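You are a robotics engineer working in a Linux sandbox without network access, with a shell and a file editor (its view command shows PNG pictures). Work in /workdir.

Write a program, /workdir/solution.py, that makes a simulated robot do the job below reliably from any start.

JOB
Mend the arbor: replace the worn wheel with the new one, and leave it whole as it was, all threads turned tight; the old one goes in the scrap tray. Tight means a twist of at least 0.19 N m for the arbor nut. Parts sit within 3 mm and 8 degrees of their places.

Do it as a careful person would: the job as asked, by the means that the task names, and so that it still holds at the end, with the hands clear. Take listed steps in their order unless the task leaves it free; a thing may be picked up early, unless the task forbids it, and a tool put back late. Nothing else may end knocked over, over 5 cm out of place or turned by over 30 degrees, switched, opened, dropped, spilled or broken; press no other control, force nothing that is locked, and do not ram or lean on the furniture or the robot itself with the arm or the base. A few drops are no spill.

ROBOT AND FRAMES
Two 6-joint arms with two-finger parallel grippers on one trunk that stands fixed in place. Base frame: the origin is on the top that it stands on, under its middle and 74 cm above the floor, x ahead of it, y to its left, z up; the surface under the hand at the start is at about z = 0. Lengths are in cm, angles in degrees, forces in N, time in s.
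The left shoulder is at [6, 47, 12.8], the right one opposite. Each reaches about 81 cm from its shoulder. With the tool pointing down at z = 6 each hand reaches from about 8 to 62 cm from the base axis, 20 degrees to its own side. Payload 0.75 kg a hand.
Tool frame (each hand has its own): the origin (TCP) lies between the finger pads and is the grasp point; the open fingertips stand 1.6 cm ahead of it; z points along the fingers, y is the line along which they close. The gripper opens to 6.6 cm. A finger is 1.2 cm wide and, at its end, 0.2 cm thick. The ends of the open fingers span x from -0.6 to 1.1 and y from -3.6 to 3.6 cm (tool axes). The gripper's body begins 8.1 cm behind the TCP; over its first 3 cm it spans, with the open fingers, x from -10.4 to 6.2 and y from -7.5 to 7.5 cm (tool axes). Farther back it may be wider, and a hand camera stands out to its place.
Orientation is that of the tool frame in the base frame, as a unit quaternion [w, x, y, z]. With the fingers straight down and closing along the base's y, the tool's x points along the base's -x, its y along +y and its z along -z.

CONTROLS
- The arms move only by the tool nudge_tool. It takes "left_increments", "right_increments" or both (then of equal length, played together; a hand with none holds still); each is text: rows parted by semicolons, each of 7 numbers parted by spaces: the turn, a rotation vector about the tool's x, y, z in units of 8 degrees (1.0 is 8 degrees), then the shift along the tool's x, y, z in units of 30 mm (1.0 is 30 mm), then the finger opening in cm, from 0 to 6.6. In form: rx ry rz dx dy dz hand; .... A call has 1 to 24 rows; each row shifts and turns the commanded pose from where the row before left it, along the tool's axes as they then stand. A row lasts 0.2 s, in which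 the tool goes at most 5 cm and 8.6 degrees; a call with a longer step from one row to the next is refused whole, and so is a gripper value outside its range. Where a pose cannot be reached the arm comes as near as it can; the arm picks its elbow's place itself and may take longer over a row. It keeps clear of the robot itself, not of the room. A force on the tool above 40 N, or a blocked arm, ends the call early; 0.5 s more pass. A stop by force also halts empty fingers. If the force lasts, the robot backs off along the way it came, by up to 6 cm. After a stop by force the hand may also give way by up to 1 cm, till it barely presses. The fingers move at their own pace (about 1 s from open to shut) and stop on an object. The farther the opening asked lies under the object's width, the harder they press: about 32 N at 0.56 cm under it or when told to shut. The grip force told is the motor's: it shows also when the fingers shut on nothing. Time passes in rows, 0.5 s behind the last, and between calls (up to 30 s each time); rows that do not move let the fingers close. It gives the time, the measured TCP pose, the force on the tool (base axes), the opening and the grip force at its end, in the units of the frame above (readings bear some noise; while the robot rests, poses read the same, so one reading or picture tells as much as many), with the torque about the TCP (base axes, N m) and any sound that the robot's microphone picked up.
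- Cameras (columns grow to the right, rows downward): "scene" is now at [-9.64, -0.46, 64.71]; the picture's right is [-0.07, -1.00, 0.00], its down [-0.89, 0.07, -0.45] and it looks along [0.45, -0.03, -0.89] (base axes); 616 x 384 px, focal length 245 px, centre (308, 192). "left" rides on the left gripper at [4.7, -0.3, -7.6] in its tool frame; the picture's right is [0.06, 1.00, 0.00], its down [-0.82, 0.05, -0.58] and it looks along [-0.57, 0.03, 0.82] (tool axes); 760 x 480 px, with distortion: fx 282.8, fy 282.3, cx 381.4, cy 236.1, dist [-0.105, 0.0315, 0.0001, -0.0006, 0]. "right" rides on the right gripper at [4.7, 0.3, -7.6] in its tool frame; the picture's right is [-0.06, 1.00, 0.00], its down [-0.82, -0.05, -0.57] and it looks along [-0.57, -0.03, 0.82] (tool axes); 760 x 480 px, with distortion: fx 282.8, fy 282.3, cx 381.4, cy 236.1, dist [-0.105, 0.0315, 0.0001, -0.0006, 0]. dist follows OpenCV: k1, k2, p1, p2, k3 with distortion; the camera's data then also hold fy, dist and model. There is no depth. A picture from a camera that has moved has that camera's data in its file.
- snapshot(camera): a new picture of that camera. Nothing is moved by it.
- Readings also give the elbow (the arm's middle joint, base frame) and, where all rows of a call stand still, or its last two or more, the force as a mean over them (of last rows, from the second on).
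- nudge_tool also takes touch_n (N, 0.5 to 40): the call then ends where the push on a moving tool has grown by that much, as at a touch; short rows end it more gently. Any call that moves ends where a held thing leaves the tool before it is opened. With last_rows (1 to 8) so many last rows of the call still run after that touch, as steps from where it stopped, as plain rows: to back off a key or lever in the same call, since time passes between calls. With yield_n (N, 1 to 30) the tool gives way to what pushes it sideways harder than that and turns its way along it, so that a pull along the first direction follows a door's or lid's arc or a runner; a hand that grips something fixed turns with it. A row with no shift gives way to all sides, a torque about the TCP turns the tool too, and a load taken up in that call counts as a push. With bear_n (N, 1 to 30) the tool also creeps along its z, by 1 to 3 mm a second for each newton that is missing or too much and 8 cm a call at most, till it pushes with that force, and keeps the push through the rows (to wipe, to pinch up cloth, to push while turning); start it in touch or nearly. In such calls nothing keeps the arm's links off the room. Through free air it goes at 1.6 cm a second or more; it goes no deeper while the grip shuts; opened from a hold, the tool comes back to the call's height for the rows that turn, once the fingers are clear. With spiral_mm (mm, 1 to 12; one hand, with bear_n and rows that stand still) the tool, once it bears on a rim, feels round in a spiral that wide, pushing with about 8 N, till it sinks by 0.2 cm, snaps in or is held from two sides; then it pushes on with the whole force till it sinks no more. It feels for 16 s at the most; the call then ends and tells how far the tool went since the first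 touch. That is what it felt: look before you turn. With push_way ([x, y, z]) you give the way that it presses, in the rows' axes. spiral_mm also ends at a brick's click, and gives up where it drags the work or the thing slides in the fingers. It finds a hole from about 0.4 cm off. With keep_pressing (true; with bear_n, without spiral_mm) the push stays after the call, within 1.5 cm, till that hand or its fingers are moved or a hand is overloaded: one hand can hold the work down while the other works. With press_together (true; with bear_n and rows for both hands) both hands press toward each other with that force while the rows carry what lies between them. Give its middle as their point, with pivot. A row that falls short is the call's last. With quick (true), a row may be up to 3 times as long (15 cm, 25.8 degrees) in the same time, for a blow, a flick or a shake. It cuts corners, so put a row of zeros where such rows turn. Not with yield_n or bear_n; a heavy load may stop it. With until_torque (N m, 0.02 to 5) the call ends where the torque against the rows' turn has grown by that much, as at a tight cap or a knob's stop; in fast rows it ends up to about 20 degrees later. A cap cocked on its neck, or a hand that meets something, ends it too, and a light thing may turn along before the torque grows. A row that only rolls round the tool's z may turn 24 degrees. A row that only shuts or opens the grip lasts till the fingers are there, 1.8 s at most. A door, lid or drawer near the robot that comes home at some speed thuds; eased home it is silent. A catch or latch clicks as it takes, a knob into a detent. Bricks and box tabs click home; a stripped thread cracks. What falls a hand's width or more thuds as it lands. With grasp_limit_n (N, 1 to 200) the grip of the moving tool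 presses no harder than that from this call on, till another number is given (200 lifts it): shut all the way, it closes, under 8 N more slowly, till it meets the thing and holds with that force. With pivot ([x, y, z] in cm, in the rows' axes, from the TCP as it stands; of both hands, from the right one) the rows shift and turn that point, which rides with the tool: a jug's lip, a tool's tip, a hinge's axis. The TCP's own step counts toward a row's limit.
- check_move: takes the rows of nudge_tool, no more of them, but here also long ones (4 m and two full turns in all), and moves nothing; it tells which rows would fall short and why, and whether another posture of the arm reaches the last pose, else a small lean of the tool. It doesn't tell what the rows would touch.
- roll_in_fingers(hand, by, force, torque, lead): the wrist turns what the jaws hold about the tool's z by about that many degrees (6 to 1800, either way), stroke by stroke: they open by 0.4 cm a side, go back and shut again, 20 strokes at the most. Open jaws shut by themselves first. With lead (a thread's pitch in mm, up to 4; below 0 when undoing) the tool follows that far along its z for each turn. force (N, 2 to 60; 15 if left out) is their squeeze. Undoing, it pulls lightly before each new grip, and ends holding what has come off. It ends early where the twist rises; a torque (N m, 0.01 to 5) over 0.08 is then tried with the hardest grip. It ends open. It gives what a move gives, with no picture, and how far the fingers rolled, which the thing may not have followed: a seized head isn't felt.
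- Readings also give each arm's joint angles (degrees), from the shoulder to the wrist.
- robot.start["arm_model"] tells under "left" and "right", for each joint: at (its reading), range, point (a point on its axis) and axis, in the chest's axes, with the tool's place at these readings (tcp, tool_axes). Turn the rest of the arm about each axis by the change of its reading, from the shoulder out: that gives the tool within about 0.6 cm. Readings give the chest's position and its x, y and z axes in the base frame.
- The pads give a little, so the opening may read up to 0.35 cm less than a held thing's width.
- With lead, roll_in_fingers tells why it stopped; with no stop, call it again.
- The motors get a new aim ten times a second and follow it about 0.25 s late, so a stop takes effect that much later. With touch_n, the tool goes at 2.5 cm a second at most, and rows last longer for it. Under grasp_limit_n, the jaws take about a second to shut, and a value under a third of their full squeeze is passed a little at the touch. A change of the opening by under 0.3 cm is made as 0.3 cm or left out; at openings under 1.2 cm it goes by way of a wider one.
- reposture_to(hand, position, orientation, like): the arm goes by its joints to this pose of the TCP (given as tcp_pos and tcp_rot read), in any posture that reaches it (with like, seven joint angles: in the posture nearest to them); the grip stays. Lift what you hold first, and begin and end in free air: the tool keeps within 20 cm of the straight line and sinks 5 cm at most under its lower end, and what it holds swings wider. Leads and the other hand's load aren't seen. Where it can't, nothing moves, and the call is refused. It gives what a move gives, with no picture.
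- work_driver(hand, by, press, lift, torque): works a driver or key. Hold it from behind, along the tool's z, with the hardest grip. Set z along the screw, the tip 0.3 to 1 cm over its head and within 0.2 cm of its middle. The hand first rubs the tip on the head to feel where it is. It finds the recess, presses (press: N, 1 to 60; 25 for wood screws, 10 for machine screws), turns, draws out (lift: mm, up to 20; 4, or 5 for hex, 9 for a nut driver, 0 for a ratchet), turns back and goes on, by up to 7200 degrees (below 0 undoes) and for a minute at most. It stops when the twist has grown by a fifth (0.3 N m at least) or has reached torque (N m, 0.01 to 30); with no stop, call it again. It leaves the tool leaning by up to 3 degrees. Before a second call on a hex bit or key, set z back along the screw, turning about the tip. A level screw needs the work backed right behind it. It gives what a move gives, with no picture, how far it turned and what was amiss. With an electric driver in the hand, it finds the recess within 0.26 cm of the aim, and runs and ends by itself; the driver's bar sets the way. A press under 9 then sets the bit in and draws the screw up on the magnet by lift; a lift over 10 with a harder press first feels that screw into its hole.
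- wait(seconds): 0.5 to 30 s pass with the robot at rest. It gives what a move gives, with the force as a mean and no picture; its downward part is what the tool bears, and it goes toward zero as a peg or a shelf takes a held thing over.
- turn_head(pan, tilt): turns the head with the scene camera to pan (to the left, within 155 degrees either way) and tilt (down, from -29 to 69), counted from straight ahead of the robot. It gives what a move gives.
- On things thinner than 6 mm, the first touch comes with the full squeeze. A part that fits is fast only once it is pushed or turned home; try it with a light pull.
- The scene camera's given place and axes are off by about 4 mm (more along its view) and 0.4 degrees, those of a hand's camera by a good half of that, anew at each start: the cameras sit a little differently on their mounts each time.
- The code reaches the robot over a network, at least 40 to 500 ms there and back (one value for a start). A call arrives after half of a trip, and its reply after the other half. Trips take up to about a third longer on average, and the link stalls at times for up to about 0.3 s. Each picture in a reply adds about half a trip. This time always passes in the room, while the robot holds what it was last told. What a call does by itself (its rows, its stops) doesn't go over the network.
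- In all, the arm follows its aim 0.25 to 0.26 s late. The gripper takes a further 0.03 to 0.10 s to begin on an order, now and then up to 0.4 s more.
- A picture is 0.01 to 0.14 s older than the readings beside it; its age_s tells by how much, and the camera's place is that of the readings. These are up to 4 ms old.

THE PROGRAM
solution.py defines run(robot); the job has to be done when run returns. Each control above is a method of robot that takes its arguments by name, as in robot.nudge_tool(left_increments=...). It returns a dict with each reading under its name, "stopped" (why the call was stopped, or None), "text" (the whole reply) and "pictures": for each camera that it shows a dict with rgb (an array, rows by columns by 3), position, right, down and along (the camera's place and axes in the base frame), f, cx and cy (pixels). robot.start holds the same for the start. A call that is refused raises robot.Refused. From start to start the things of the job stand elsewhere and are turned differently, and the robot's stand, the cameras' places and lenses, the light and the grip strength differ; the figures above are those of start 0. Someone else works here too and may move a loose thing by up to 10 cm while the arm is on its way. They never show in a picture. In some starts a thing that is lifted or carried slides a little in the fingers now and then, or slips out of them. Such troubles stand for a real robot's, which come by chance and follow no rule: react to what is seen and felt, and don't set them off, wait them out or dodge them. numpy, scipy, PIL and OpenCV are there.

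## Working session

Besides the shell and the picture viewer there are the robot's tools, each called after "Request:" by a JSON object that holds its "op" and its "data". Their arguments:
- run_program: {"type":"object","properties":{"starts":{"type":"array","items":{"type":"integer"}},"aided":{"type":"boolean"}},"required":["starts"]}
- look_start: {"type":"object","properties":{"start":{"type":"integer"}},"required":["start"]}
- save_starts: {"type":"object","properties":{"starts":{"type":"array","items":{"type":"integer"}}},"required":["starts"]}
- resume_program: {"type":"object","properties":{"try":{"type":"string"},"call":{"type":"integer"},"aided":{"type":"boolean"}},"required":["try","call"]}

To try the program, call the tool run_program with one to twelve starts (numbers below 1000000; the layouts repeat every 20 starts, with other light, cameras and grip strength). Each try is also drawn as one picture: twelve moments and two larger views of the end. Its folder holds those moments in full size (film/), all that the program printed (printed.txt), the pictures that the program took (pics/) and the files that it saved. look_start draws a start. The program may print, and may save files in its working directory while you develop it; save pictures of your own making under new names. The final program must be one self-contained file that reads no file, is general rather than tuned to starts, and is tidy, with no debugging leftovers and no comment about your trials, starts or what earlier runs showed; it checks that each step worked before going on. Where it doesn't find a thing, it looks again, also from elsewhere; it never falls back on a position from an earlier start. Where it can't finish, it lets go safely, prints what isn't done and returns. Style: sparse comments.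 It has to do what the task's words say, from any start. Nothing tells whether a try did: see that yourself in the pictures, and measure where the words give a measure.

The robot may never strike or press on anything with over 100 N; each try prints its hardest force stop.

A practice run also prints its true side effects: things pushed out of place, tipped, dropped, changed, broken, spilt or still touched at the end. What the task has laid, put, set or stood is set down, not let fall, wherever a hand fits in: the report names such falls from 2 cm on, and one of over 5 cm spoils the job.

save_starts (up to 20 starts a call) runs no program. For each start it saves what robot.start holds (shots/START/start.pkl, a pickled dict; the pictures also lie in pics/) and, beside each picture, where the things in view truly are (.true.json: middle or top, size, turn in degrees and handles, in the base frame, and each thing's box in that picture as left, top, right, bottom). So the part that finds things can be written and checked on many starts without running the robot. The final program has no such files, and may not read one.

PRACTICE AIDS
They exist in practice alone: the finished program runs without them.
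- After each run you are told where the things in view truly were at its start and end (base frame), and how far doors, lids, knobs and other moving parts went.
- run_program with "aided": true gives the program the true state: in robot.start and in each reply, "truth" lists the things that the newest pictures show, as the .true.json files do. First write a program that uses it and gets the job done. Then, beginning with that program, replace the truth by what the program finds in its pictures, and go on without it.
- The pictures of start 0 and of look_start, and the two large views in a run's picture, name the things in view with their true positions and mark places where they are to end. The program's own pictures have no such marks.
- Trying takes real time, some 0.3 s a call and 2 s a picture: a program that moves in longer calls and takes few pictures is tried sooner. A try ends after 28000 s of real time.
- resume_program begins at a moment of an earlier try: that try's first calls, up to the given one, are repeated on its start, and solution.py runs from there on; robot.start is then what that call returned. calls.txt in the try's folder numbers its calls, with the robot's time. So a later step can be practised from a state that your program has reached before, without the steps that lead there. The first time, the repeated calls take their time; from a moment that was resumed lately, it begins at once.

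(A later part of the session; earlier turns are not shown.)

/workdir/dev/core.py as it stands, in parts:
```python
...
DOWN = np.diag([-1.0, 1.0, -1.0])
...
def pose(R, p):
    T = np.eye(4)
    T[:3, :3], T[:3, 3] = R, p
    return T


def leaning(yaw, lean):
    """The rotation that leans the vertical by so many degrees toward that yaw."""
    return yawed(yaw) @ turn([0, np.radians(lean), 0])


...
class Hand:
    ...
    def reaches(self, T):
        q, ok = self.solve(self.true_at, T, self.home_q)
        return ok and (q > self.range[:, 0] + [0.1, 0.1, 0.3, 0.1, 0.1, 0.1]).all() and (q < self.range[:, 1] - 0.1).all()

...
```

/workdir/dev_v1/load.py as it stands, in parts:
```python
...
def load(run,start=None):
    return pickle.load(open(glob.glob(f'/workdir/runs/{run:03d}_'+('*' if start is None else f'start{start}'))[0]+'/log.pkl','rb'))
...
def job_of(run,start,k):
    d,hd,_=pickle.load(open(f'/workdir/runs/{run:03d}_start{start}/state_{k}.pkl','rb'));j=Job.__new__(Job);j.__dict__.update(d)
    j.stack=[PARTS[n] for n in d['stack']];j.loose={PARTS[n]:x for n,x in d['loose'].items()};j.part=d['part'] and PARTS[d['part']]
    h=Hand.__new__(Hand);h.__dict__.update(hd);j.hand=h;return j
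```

View /tmp/m.png

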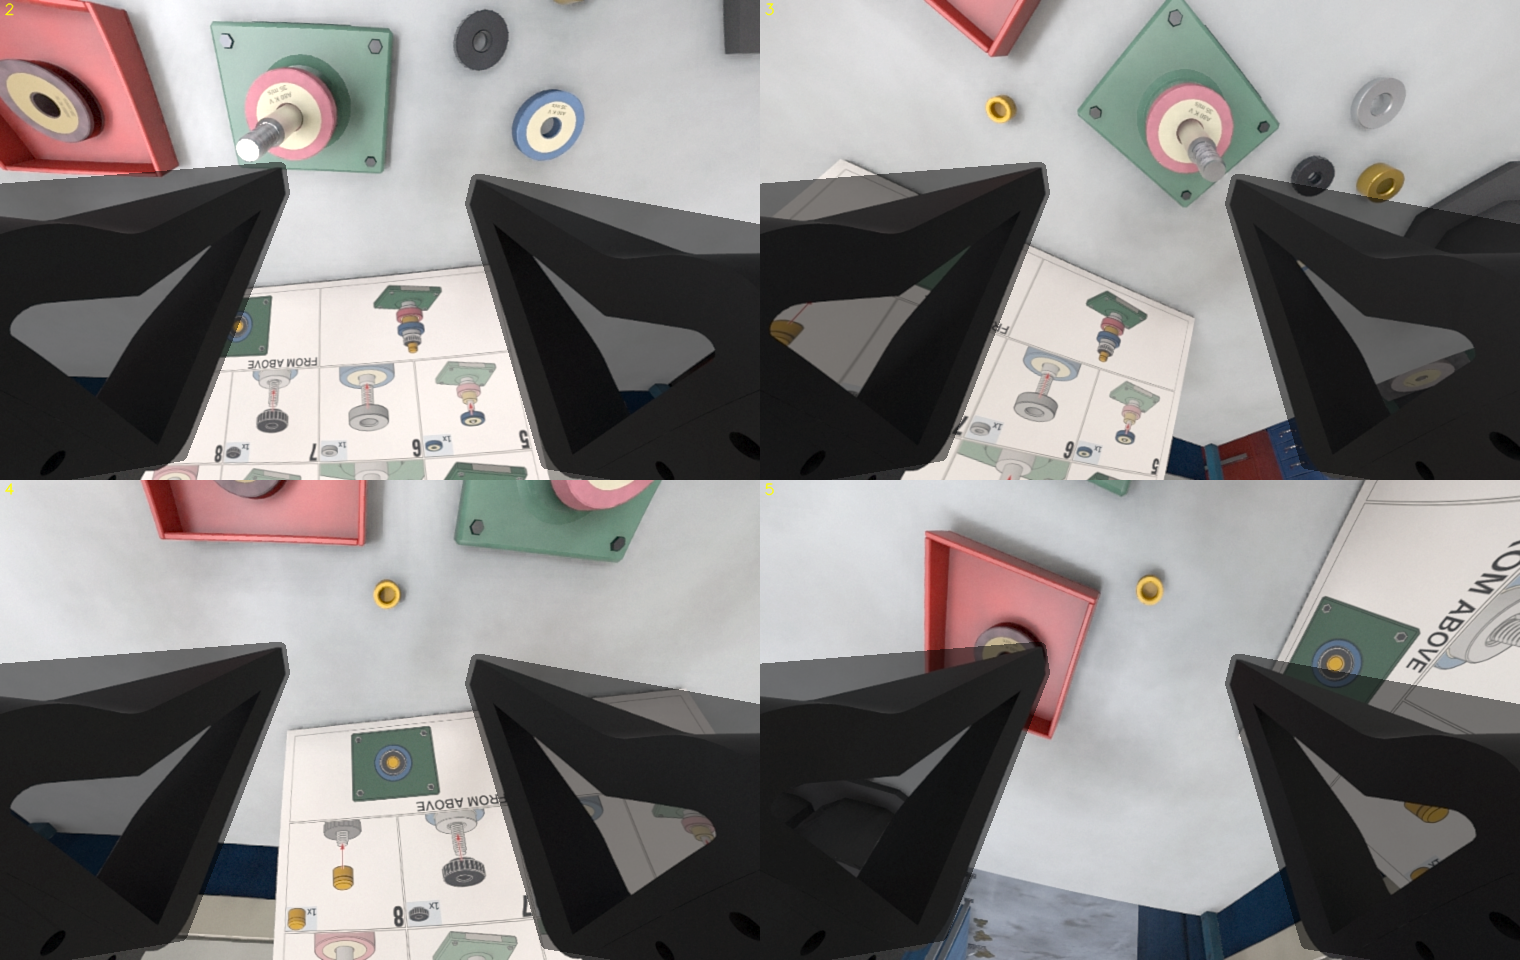

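```bash
cd /workdir; grep -n -B4 -A4 "above 40\|force stop\|N on" runs/018*/debug.txt | cut -c1-260 | head -40; for s in 4 7 9 13; do grep -B4 "undo_nut" runs/018_start$s/debug.txt | cut -c1-200; done; cat > /tmp/r.py <<'E'
exec(open('/workdir/dev/load.py').read())
j=job_of(18,3,5);h=j.hand
for place in ((22,23),(12,24),(25,30),(15,12),(30,0),(22,-12),(5,15),(35,45),(25,65)):
    print(place)
    for lean in (-50,-24,24,38):
        print('  %4d'%lean,''.join('#' if all(h.reaches(pose(leaning(yaw,lean)@DOWN,(*place,z))) for z in (2.2,8)) else '.' for yaw in range(-180,181,15)))
E
python3 /tmp/r.py; cat /tmp/f0.log /tmp/f1.log; ls -la /tmp/feat*.pkl
```

```text
      >> #155 stops so far: 1, the hardest at 42 N
    close_on nut #155 t214 [ 0.04  0.07 13.05] z [-0.1  0.5] yaw -125 F [ 1.3 -2.3 -0.1] T [-0.01, 0.07, 0.0] w 3.61 g 32.8
      >> #156 stops so far: 1, the hardest at 42 N
      >> #157 stops so far: 1, the hardest at 42 N
    undo_nut  #157 t218 [-0.07 -0.01 14.14] z [-0.4  0. ] yaw 85 F [ 1.8 -2.7 -6.5] T [-0.13, -0.14, -0.01] w 3.61 g 32.1
    close_on nut #104 t145 [-0.17 -0.17 12.92] z [0.1 0.6] yaw -126 F [-2.7  8.1  0.2] T [-0.2, 0.02, 0.02] w 3.55 g 32.1
    close_on nut #110 t154 [ 0.12  0.21 13.13] z [0. 0.] yaw -125 F [ 3.7 -7.7 -0.8] T [0.03, 0.11, -0.01] w 3.58 g 32.7
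    close_on nut #117 t165 [-0.02  0.04 12.94] z [-0.2  0.2] yaw -125 F [ 1.4 -6.3  0.3] T [0.11, 0.11, 0.02] w 3.67 g 32.7
    close_on nut #124 t177 [-0.02 -0.07 13.14] z [-0.3 -0. ] yaw -125 F [ 3.4 -9.5  0. ] T [0.2, 0.01, 0.0] w 3.7 g 32.6
    undo_nut  #126 t181 [-0.13  0.08 14.67] z [0.  0.2] yaw 85 F [ 0.7 -1.1 -5.4] T [-0.15, -0.01, -0.04] w 3.7 g 32.5
    close_on nut #104 t145 [-0.19 -0.26 12.88] z [0.1 0.3] yaw -125 F [ 0.4 -1.7  0.6] T [-0.11, -0.11, -0.06] w 3.57 g 32.3
    close_on nut #111 t156 [-0.07 -0.11 12.75] z [-0.4  0.2] yaw -125 F [ 3.5 -6.1  0.3] T [0.22, 0.14, -0.02] w 3.64 g 32.0
    close_on nut #118 t167 [ 0.    0.03 12.95] z [0.1 0.3] yaw -125 F [ 2.6 -5.9  0.3] T [0.17, 0.15, -0.05] w 3.64 g 32.6
    close_on nut #125 t178 [-0.06 -0.15 12.94] z [-0.3  0.1] yaw -125 F [ 2.5 -5.5  0.3] T [0.18, -0.02, 0.0] w 3.67 g 33.0
    undo_nut  #127 t182 [-0.02  0.05 14.37] z [0.5 0.4] yaw 85 F [-0.6 -0.7 -5.8] T [-0.17, -0.03, 0.0] w 3.67 g 32.9
    close_on nut #100 t173 [-0.1  -0.02 12.85] z [-0.1 -0. ] yaw -125 F [ 0.5 -2.9 -0.4] T [-0.13, -0.07, -0.03] w 3.64 g 32.9
    close_on nut #107 t186 [ 0.01  0.07 12.81] z [0.  0.4] yaw -125 F [  3.3 -10.    1. ] T [0.3, 0.11, -0.08] w 3.64 g 32.5
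    close_on nut #114 t200 [-0.04  0.01 13.04] z [-0.2  0.6] yaw -125 F [ 2.  -6.4  0.9] T [0.13, 0.23, -0.02] w 3.67 g 32.6
    close_on nut #120 t211 [-0.01 -0.02 13.25] z [-0.3  0.5] yaw -125 F [-0.4  0.6 -0.2] T [0.19, 0.0, -0.01] w 3.71 g 32.5
    undo_nut  #122 t216 [-0.02 -0.03 14.23] z [0.1 0.2] yaw 86 F [ 2.6 -2.9 -4. ] T [-0.02, 0.07, 0.01] w 3.71 g 33.1
(22, 23)
   -50 ###################.....#
   -24 ###################.....#
    24 ####################....#
    38 #####################...#
(12, 24)
   -50 #######.#########.......#
   -24 ##################......#
    24 ###################.....#
    38 ###################.....#
(25, 30)
   -50 ####################....#
   -24 ####################....#
    24 #####################...#
    38 #####################...#
(15, 12)
   -50 ##################......#
   -24 ##################......#
    24 ###################.....#
    38 ###################.....#
(30, 0)
   -50 .##############..........
   -24 #################.......#
    24 #####.......########....#
    38 ####.........#######....#
(22, -12)
   -50 ...#########.............
   -24 ...#########.............
    24 ...............####......
    38 ...............####......
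(5, 15)
   -50 #################.......#
   -24 #################.......#
    24 ##################......#
    38 ##################......#
(35, 45)
   -50 .###########.#########...
   -24 .######################..
    24 #########################
    38 #########################
(25, 65)
   -50 .....##########.########.
   -24 ....####################.
    24 ....####################.
    38 ...#####################.
-rw-r--r-- 1 agent agent 36377 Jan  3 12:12 /tmp/feat0.pkl
-rw-r--r-- 1 agent agent 58081 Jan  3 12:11 /tmp/feat1.pkl
```

```bash
cd /workdir; grep -n -B8 -A8 "hardest at 42" runs/018*/debug.txt | cut -c1-330 | head -24; grep -n "" runs/018_start*/calls.txt | sed -n 1,3p
```

```text
runs/018_start4/debug.txt-34-    close_on nut #91 t118 [-0.04 -0.04 12.65] z [-0.6  0.1] yaw -125 F [ 4.3 -9.3 -0.1] T [0.09, -0.16, -0.05] w 3.65 g 32.4
runs/018_start4/debug.txt-35-    close_on nut #98 t128 [-0.05 -0.06 12.73] z [-0.2  0.1] yaw -124 F [ 1.3 -4.7 -0.2] T [-0.17, -0.1, 0.02] w 3.7 g 32.3
runs/018_start4/debug.txt-36-    close_on nut #105 t138 [-0.06 -0.08 12.82] z [-0.6  0.1] yaw -125 F [ 1.6 -6.1 -0.5] T [0.06, 0.03, 0.01] w 3.72 g 32.5
runs/018_start4/debug.txt-37-    close_on nut #112 t148 [-0.01  0.03 12.98] z [-0.4  0.1] yaw -125 F [ 1.4 -4.5  0.3] T [-0.11, -0.28, -0.02] w 3.7 g 32.3
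runs/018_start4/debug.txt-38-    close_on nut #116 t156 [ 0.02  0.01 13.5 ] z [-0.3 -0.2] yaw -125 F [ 1.9 -3.1 -0.5] T [-0.02, -0.09, 0.02] w 3.63 g 32.0
runs/018_start4/debug.txt-39-    close_on nut #124 t168 [-0.08 -0.17 12.95] z [-0.3 -0.2] yaw -125 F [ 1.8 -3.9  0.2] T [0.02, 0.06, 0.0] w 3.55 g 32.5
runs/018_start4/debug.txt-40-    close_on nut #132 t179 [ 0.09  0.14 13.18] z [-0.1  0.2] yaw -125 F [ 0.8 -1.2 -0.1] T [-0.15, 0.06, -0.03] w 3.59 g 32.4
runs/018_start4/debug.txt-41-    close_on nut #140 t191 [-0.04 -0.02 13.14] z [-0.2  0.2] yaw -125 F [-1.  -0.9 -0.2] T [0.01, 0.13, 0.05] w 3.61 g 32.1
runs/018_start4/debug.txt:42:      >> #142 stops so far: 1, the hardest at 42 N / stopped in row 6 (left hand): the force on the tool passed its limit at 42 N (the readings are from after the stop); the commanded pose is now the measured one
runs/018_start4/debug.txt:43:      >> #143 stops so far: 1, the hardest at 42 N
runs/018_start4/debug.txt:44:      >> #144 stops so far: 1, the hardest at 42 N
runs/018_start4/debug.txt:45:      >> #145 stops so far: 1, the hardest at 42 N
runs/018_start4/debug.txt:46:      >> #146 stops so far: 1, the hardest at 42 N
runs/018_start4/debug.txt:47:      >> #147 stops so far: 1, the hardest at 42 N
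runs/018_start4/debug.txt-48-    close_on nut #147 t202 [-0.05 -0.12 13.24] z [-0.1 -0.4] yaw -125 F [ 3.2 -6.4  1.5] T [0.0, -0.13, 0.01] w 3.55 g 31.9
runs/018_start4/debug.txt:49:      >> #148 stops so far: 1, the hardest at 42 N
runs/018_start4/debug.txt:50:      >> #149 stops so far: 1, the hardest at 42 N
runs/018_start4/debug.txt:51:      >> #150 stops so far: 1, the hardest at 42 N
runs/018_start4/debug.txt:52:      >> #151 stops so far: 1, the hardest at 42 N
runs/018_start4/debug.txt:53:      >> #152 stops so far: 1, the hardest at 42 N
runs/018_start4/debug.txt:54:      >> #153 stops so far: 1, the hardest at 42 N
runs/018_start4/debug.txt:55:      >> #154 stops so far: 1, the hardest at 42 N
runs/018_start4/debug.txt:56:      >> #155 stops so far: 1, the hardest at 42 N
runs/018_start4/debug.txt-57-    close_on nut #155 t214 [ 0.04  0.07 13.05] z [-0.1  0.5] yaw -125 F [ 1.3 -2.3 -0.1] T [-0.01, 0.07, 0.0] w 3.61 g 32.8
runs/018_start13/calls.txt:1:1 3.4 s nudge_tool
runs/018_start13/calls.txt:2:2 3.9 s snapshot
runs/018_start13/calls.txt:3:3 7.1 s nudge_tool
```

```bash
cd /workdir; sleep 240; cat /tmp/f0.log /tmp/f1.log; cat > /tmp/an.py <<'E'
import pickle,numpy as np
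np.set_printoptions(precision=2,suppress=True,linewidth=200)
D=sum([pickle.load(open('/tmp/feat%d.pkl'%k,'rb')) for k in (0,1)],[])
print(len(D))
def ok(r,d):
    t=r['tilt'];tt=d['tilt']
    if d['part'] not in('nut','cap'): t=min(t,180-t);tt=min(tt,180-tt)
    return r['err']<1.2 and abs(t-tt)<20
for name in ('cap','nut','flange','spacer','blue wheel','worn wheel','new wheel'):
    good=[];near=[];bad=[];miss=0;n=0
    for d in D:
        if d['part']!=name: continue
        g=[r for r in d['rows'] if ok(r,d)]
        if d['vis'] and d['d']<34:
            n+=1;miss+=not g
        if g: good.append(max(g,key=lambda r:r['gain']))
        near+=[r for r in d['rows'] if not ok(r,d) and r['err']<2.5];bad+=[r for r in d['rows'] if r['err']>=2.5]
    print(name,'visible',n,'missed',miss,'t max',max([d['t'] for d in D if d['part']==name],default=0))
    for t,L in (('good',good),('near',near),('bad',bad)):
        if L: print('  ',t,len(L),*['%s %s'%(k,np.percentile([r[k] for r in L],[0,10,50,90,100])) for k in('gain','mean','af','col')])
E
python3 /tmp/an.py
```

```text
205
cap visible 26 missed 4 t max 0.7766902446746826
   good 23 gain [0.24 0.52 0.68 0.97 1.01] mean [0.51 0.7  0.93 0.95 0.95] af [0.   0.01 0.06 0.11 0.17] col [0.5  0.76 0.89 0.92 0.93]
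   near 145 gain [0.15 0.23 0.46 0.67 0.96] mean [0.45 0.48 0.63 0.83 0.92] af [0.   0.01 0.07 0.17 0.28] col [0.1  0.46 0.74 0.91 0.97]
nut visible 31 missed 0 t max 18.345272064208984
   good 33 gain [0.36 0.4  0.71 0.93 1.06] mean [0.45 0.65 0.78 0.86 0.91] af [0.   0.02 0.15 0.33 0.47] col [0.96 0.97 0.99 0.99 1.  ]
   near 39 gain [0.44 0.49 0.7  0.81 0.82] mean [0.56 0.58 0.67 0.73 0.83] af [0.   0.03 0.2  0.44 0.49] col [0.91 0.96 0.97 0.99 1.  ]
   bad 220 gain [0.13 0.24 0.35 0.48 0.65] mean [0.45 0.48 0.55 0.7  0.86] af [0.   0.01 0.07 0.17 0.57] col [0.   0.   0.27 0.51 0.92]
flange visible 20 missed 1 t max 11.917678356170654
   good 19 gain [0.21 0.46 0.52 0.8  0.91] mean [0.49 0.63 0.68 0.93 0.96] af [0.   0.14 0.22 0.43 0.46] col [0.95 0.99 0.99 1.   1.  ]
   near 44 gain [0.21 0.27 0.49 0.58 0.61] mean [0.45 0.5  0.65 0.77 0.78] af [0.01 0.03 0.09 0.21 0.45] col [0.97 0.99 0.99 1.   1.  ]
   bad 159 gain [0.13 0.17 0.27 0.4  0.48] mean [0.45 0.47 0.56 0.71 0.89] af [0.   0.01 0.05 0.19 0.46] col [0.   0.   0.06 0.75 0.99]
spacer visible 9 missed 0 t max 1.6153769493103027
   good 13 gain [0.68 0.69 0.81 0.88 0.89] mean [0.84 0.85 0.89 0.91 0.92] af [0.   0.02 0.09 0.3  0.32] col [0.79 0.81 0.83 0.86 0.9 ]
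   near 33 gain [0.18 0.25 0.5  0.77 0.82] mean [0.49 0.56 0.7  0.82 0.86] af [0.03 0.1  0.25 0.5  0.54] col [0.4  0.58 0.8  0.82 0.85]
   bad 5 gain [0.11 0.11 0.14 0.16 0.16] mean [0.45 0.46 0.47 0.5  0.51] af [0.05 0.05 0.05 0.12 0.16] col [0. 0. 0. 0. 0.]
blue wheel visible 15 missed 0 t max 4.1419758796691895
   good 16 gain [0.5  1.09 1.28 1.3  1.3 ] mean [0.53 0.94 0.95 0.96 0.96] af [0.04 0.06 0.09 0.32 0.51] col [0.42 0.43 0.46 0.48 0.48]
   near 9 gain [0.42 0.45 0.53 0.91 0.92] mean [0.56 0.58 0.61 0.75 0.75] af [0.11 0.12 0.23 0.41 0.45] col [0.25 0.26 0.4  0.42 0.42]
   bad 4 gain [0.38 0.43 0.55 0.6  0.62] mean [0.5  0.52 0.59 0.61 0.62] af [0.09 0.12 0.19 0.24 0.26] col [0.35 0.36 0.39 0.4  0.4 ]
worn wheel visible 0 missed 0 t max 2.375783920288086
   good 4 gain [0.79 0.89 1.12 1.2  1.22] mean [0.76 0.81 0.94 0.94 0.94] af [0.09 0.1  0.15 0.26 0.31] col [0.28 0.29 0.3  0.31 0.31]
   near 29 gain [0.47 0.64 0.82 1.   1.05] mean [0.63 0.72 0.78 0.82 0.85] af [0.09 0.11 0.4  0.63 0.81] col [0.14 0.15 0.25 0.28 0.28]
   bad 69 gain [0.15 0.17 0.29 0.42 0.52] mean [0.45 0.47 0.51 0.73 0.94] af [0.   0.01 0.09 0.4  0.64] col [0.   0.   0.01 0.07 0.26]
new wheel visible 0 missed 0 t max 0
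```

```bash
cd /workdir; ps aux | grep feat | head; cat >> /tmp/an.py <<'E'
full={'cap':.89,'nut':.99,'flange':.99,'spacer':.83,'blue wheel':.46,'worn wheel':.3,'new wheel':.4}
def cls(r): 
    t=r['tilt'];return 0 if min(t,180-t)<8 else 1 if abs(t-90)<10 else 2
def ev(w,show=False):
    right=wrong=0;B=[];G=[]
    for d in D:
        rows=[r for r in d['rows'] if r['col']/full[d['part']]>0.6]
        if not rows: continue
        m=[r['gain']+w[0]*r['mean']-w[1]*r['af']+w[2]*min(r['col']/full[d['part']],1.05)+(w[3],w[4],0)[cls(r)] for r in rows]
        b=rows[int(np.argmax(m))]
        if any(ok(r,d) for r in rows):
            if ok(b,d): right+=1;G.append((max(m),d['part']))
            else:
                wrong+=1
                if show: print('wrong',d['key'],d['part'],d['tilt'],'d%.0f'%d['d'],*['[%.2f g%.2f m%.2f a%.2f c%.2f e%.1f t%.0f]'%(x,r['gain'],r['mean'],r['af'],r['col'],r['err'],r['tilt']) for x,r in sorted(zip(m,rows),key=lambda a:-a[0]) if r is b or ok(r,d)][:2])
        elif b['err']>2.5: B.append((round(max(m),2),d['part'],d['key'],round(b['gain'],2),round(b['mean'],2),round(b['tilt'])))
        elif show: print('only near',d['key'],d['part'],d['tilt'],d['vis'],'d%.0f'%d['d'],'%.2f e%.1f t%.0f'%(max(m),b['err'],b['tilt']))
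    if show: print(sorted((round(a,2),b) for a,b in G)[:15]);print(sorted(B,reverse=True)[:15])
    return right,wrong
for w in ((0,.25,0,.08,0),(1,.25,0,.08,0),(1,.25,.5,.15,.1),(2,.25,.5,.15,.1),(1,.25,1,.2,.2),(1,.5,.5,.2,.15),(1,0,.5,.2,.15)): print(w,ev(w))
ev((1,.25,.5,.15,.1),True)
E
python3 /tmp/an.py | tail -n +24
```

```text
agent     3939  0.0  0.0   4320  2660 ?        S    12:17   0:00 grep feat
   bad 74 gain [0.15 0.17 0.28 0.42 0.52] mean [0.45 0.47 0.51 0.72 0.94] af [0.   0.02 0.08 0.4  0.64] col [0.   0.   0.01 0.07 0.26]
new wheel visible 0 missed 0 t max 0
(0, 0.25, 0, 0.08, 0) (105, 8)
(1, 0.25, 0, 0.08, 0) (108, 5)
(1, 0.25, 0.5, 0.15, 0.1) (106, 7)
(2, 0.25, 0.5, 0.15, 0.1) (105, 8)
(1, 0.25, 1, 0.2, 0.2) (107, 6)
(1, 0.5, 0.5, 0.2, 0.15) (105, 8)
(1, 0, 0.5, 0.2, 0.15) (109, 4)
wrong (19, 3, 18) flange 0 d25 [1.84 g0.58 m0.78 a0.08 c0.99 e1.1 t32] [1.81 g0.53 m0.72 a0.35 c0.99 e0.4 t0]
wrong (19, 3, 24) flange 0 d25 [1.85 g0.58 m0.78 a0.03 c0.99 e1.1 t35] [1.81 g0.50 m0.70 a0.16 c0.99 e0.2 t0]
only near (20, 3, 2) cap 90 True d23 1.65 e0.1 t18
wrong (20, 3, 2) worn wheel 0 d36 [2.05 g0.89 m0.80 a0.41 c0.28 e1.4 t9] [1.97 g0.79 m0.76 a0.31 c0.29 e1.0 t10]
only near (20, 3, 8) cap 90 True d23 1.78 e0.2 t15
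only near (21, 3, 4) cap 90 True d24 1.87 e1.0 t40
wrong (19, 3, 3) flange 0 d32 [1.83 g0.55 m0.70 a0.09 c0.99 e2.0 t91] [1.74 g0.47 m0.64 a0.10 c0.99 e0.1 t0]
wrong (21, 3, 3) flange 0 d32 [1.81 g0.55 m0.69 a0.13 c0.99 e2.0 t92] [1.72 g0.50 m0.66 a0.36 c0.99 e0.8 t4]
only near (21, 3, 5) cap 90 True d24 1.91 e1.0 t42
wrong (21, 3, 9) flange 0 d32 [1.82 g0.54 m0.69 a0.05 c0.99 e2.1 t92] [1.82 g0.52 m0.67 a0.05 c0.99 e0.1 t0]
wrong (21, 3, 15) flange 0 d32 [1.74 g0.51 m0.67 a0.14 c0.99 e2.0 t92] [1.72 g0.48 m0.64 a0.19 c0.99 e0.2 t0]
only near (21, 3, 19) flange 150 True d27 1.31 e0.8 t100
only near (21, 3, 25) flange 150 True d27 1.30 e0.8 t100
[(np.float64(1.2), 'cap'), (np.float64(1.25), 'flange'), (np.float64(1.27), 'nut'), (np.float64(1.31), 'flange'), (np.float64(1.36), 'cap'), (np.float64(1.45), 'nut'), (np.float64(1.55), 'nut'), (np.float64(1.6), 'nut'), (np.float64(1.61), 'flange'), (np.float64(1.62), 'flange'), (np.float64(1.62), 'nut'), (np.float64(1.63), 'blue wheel'), (np.float64(1.77), 'flange'), (np.float64(1.77), 'flange'), (np.float64(1.77), 'flange')]
[(np.float64(1.59), 'flange', (20, 3, 2), np.float64(0.46), np.float64(0.76), 54), (np.float64(1.57), 'flange', (20, 3, 5), np.float64(0.34), np.float64(0.74), 43), (np.float64(1.55), 'flange', (20, 3, 8), np.float64(0.45), np.float64(0.75), 53), (np.float64(1.42), 'flange', (21, 3, 0), np.float64(0.29), np.float64(0.65), 36), (np.float64(1.42), 'flange', (19, 3, 0), np.float64(0.3), np.float64(0.64), 36), (np.float64(1.34), 'flange', (21, 3, 27), np.float64(0.29), np.float64(0.59), 42), (np.float64(1.27), 'worn wheel', (19, 3, 27), np.float64(0.31), np.float64(0.53), 93), (np.float64(1.27), 'flange', (21, 3, 23), np.float64(0.25), np.float64(0.55), 26)]
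```

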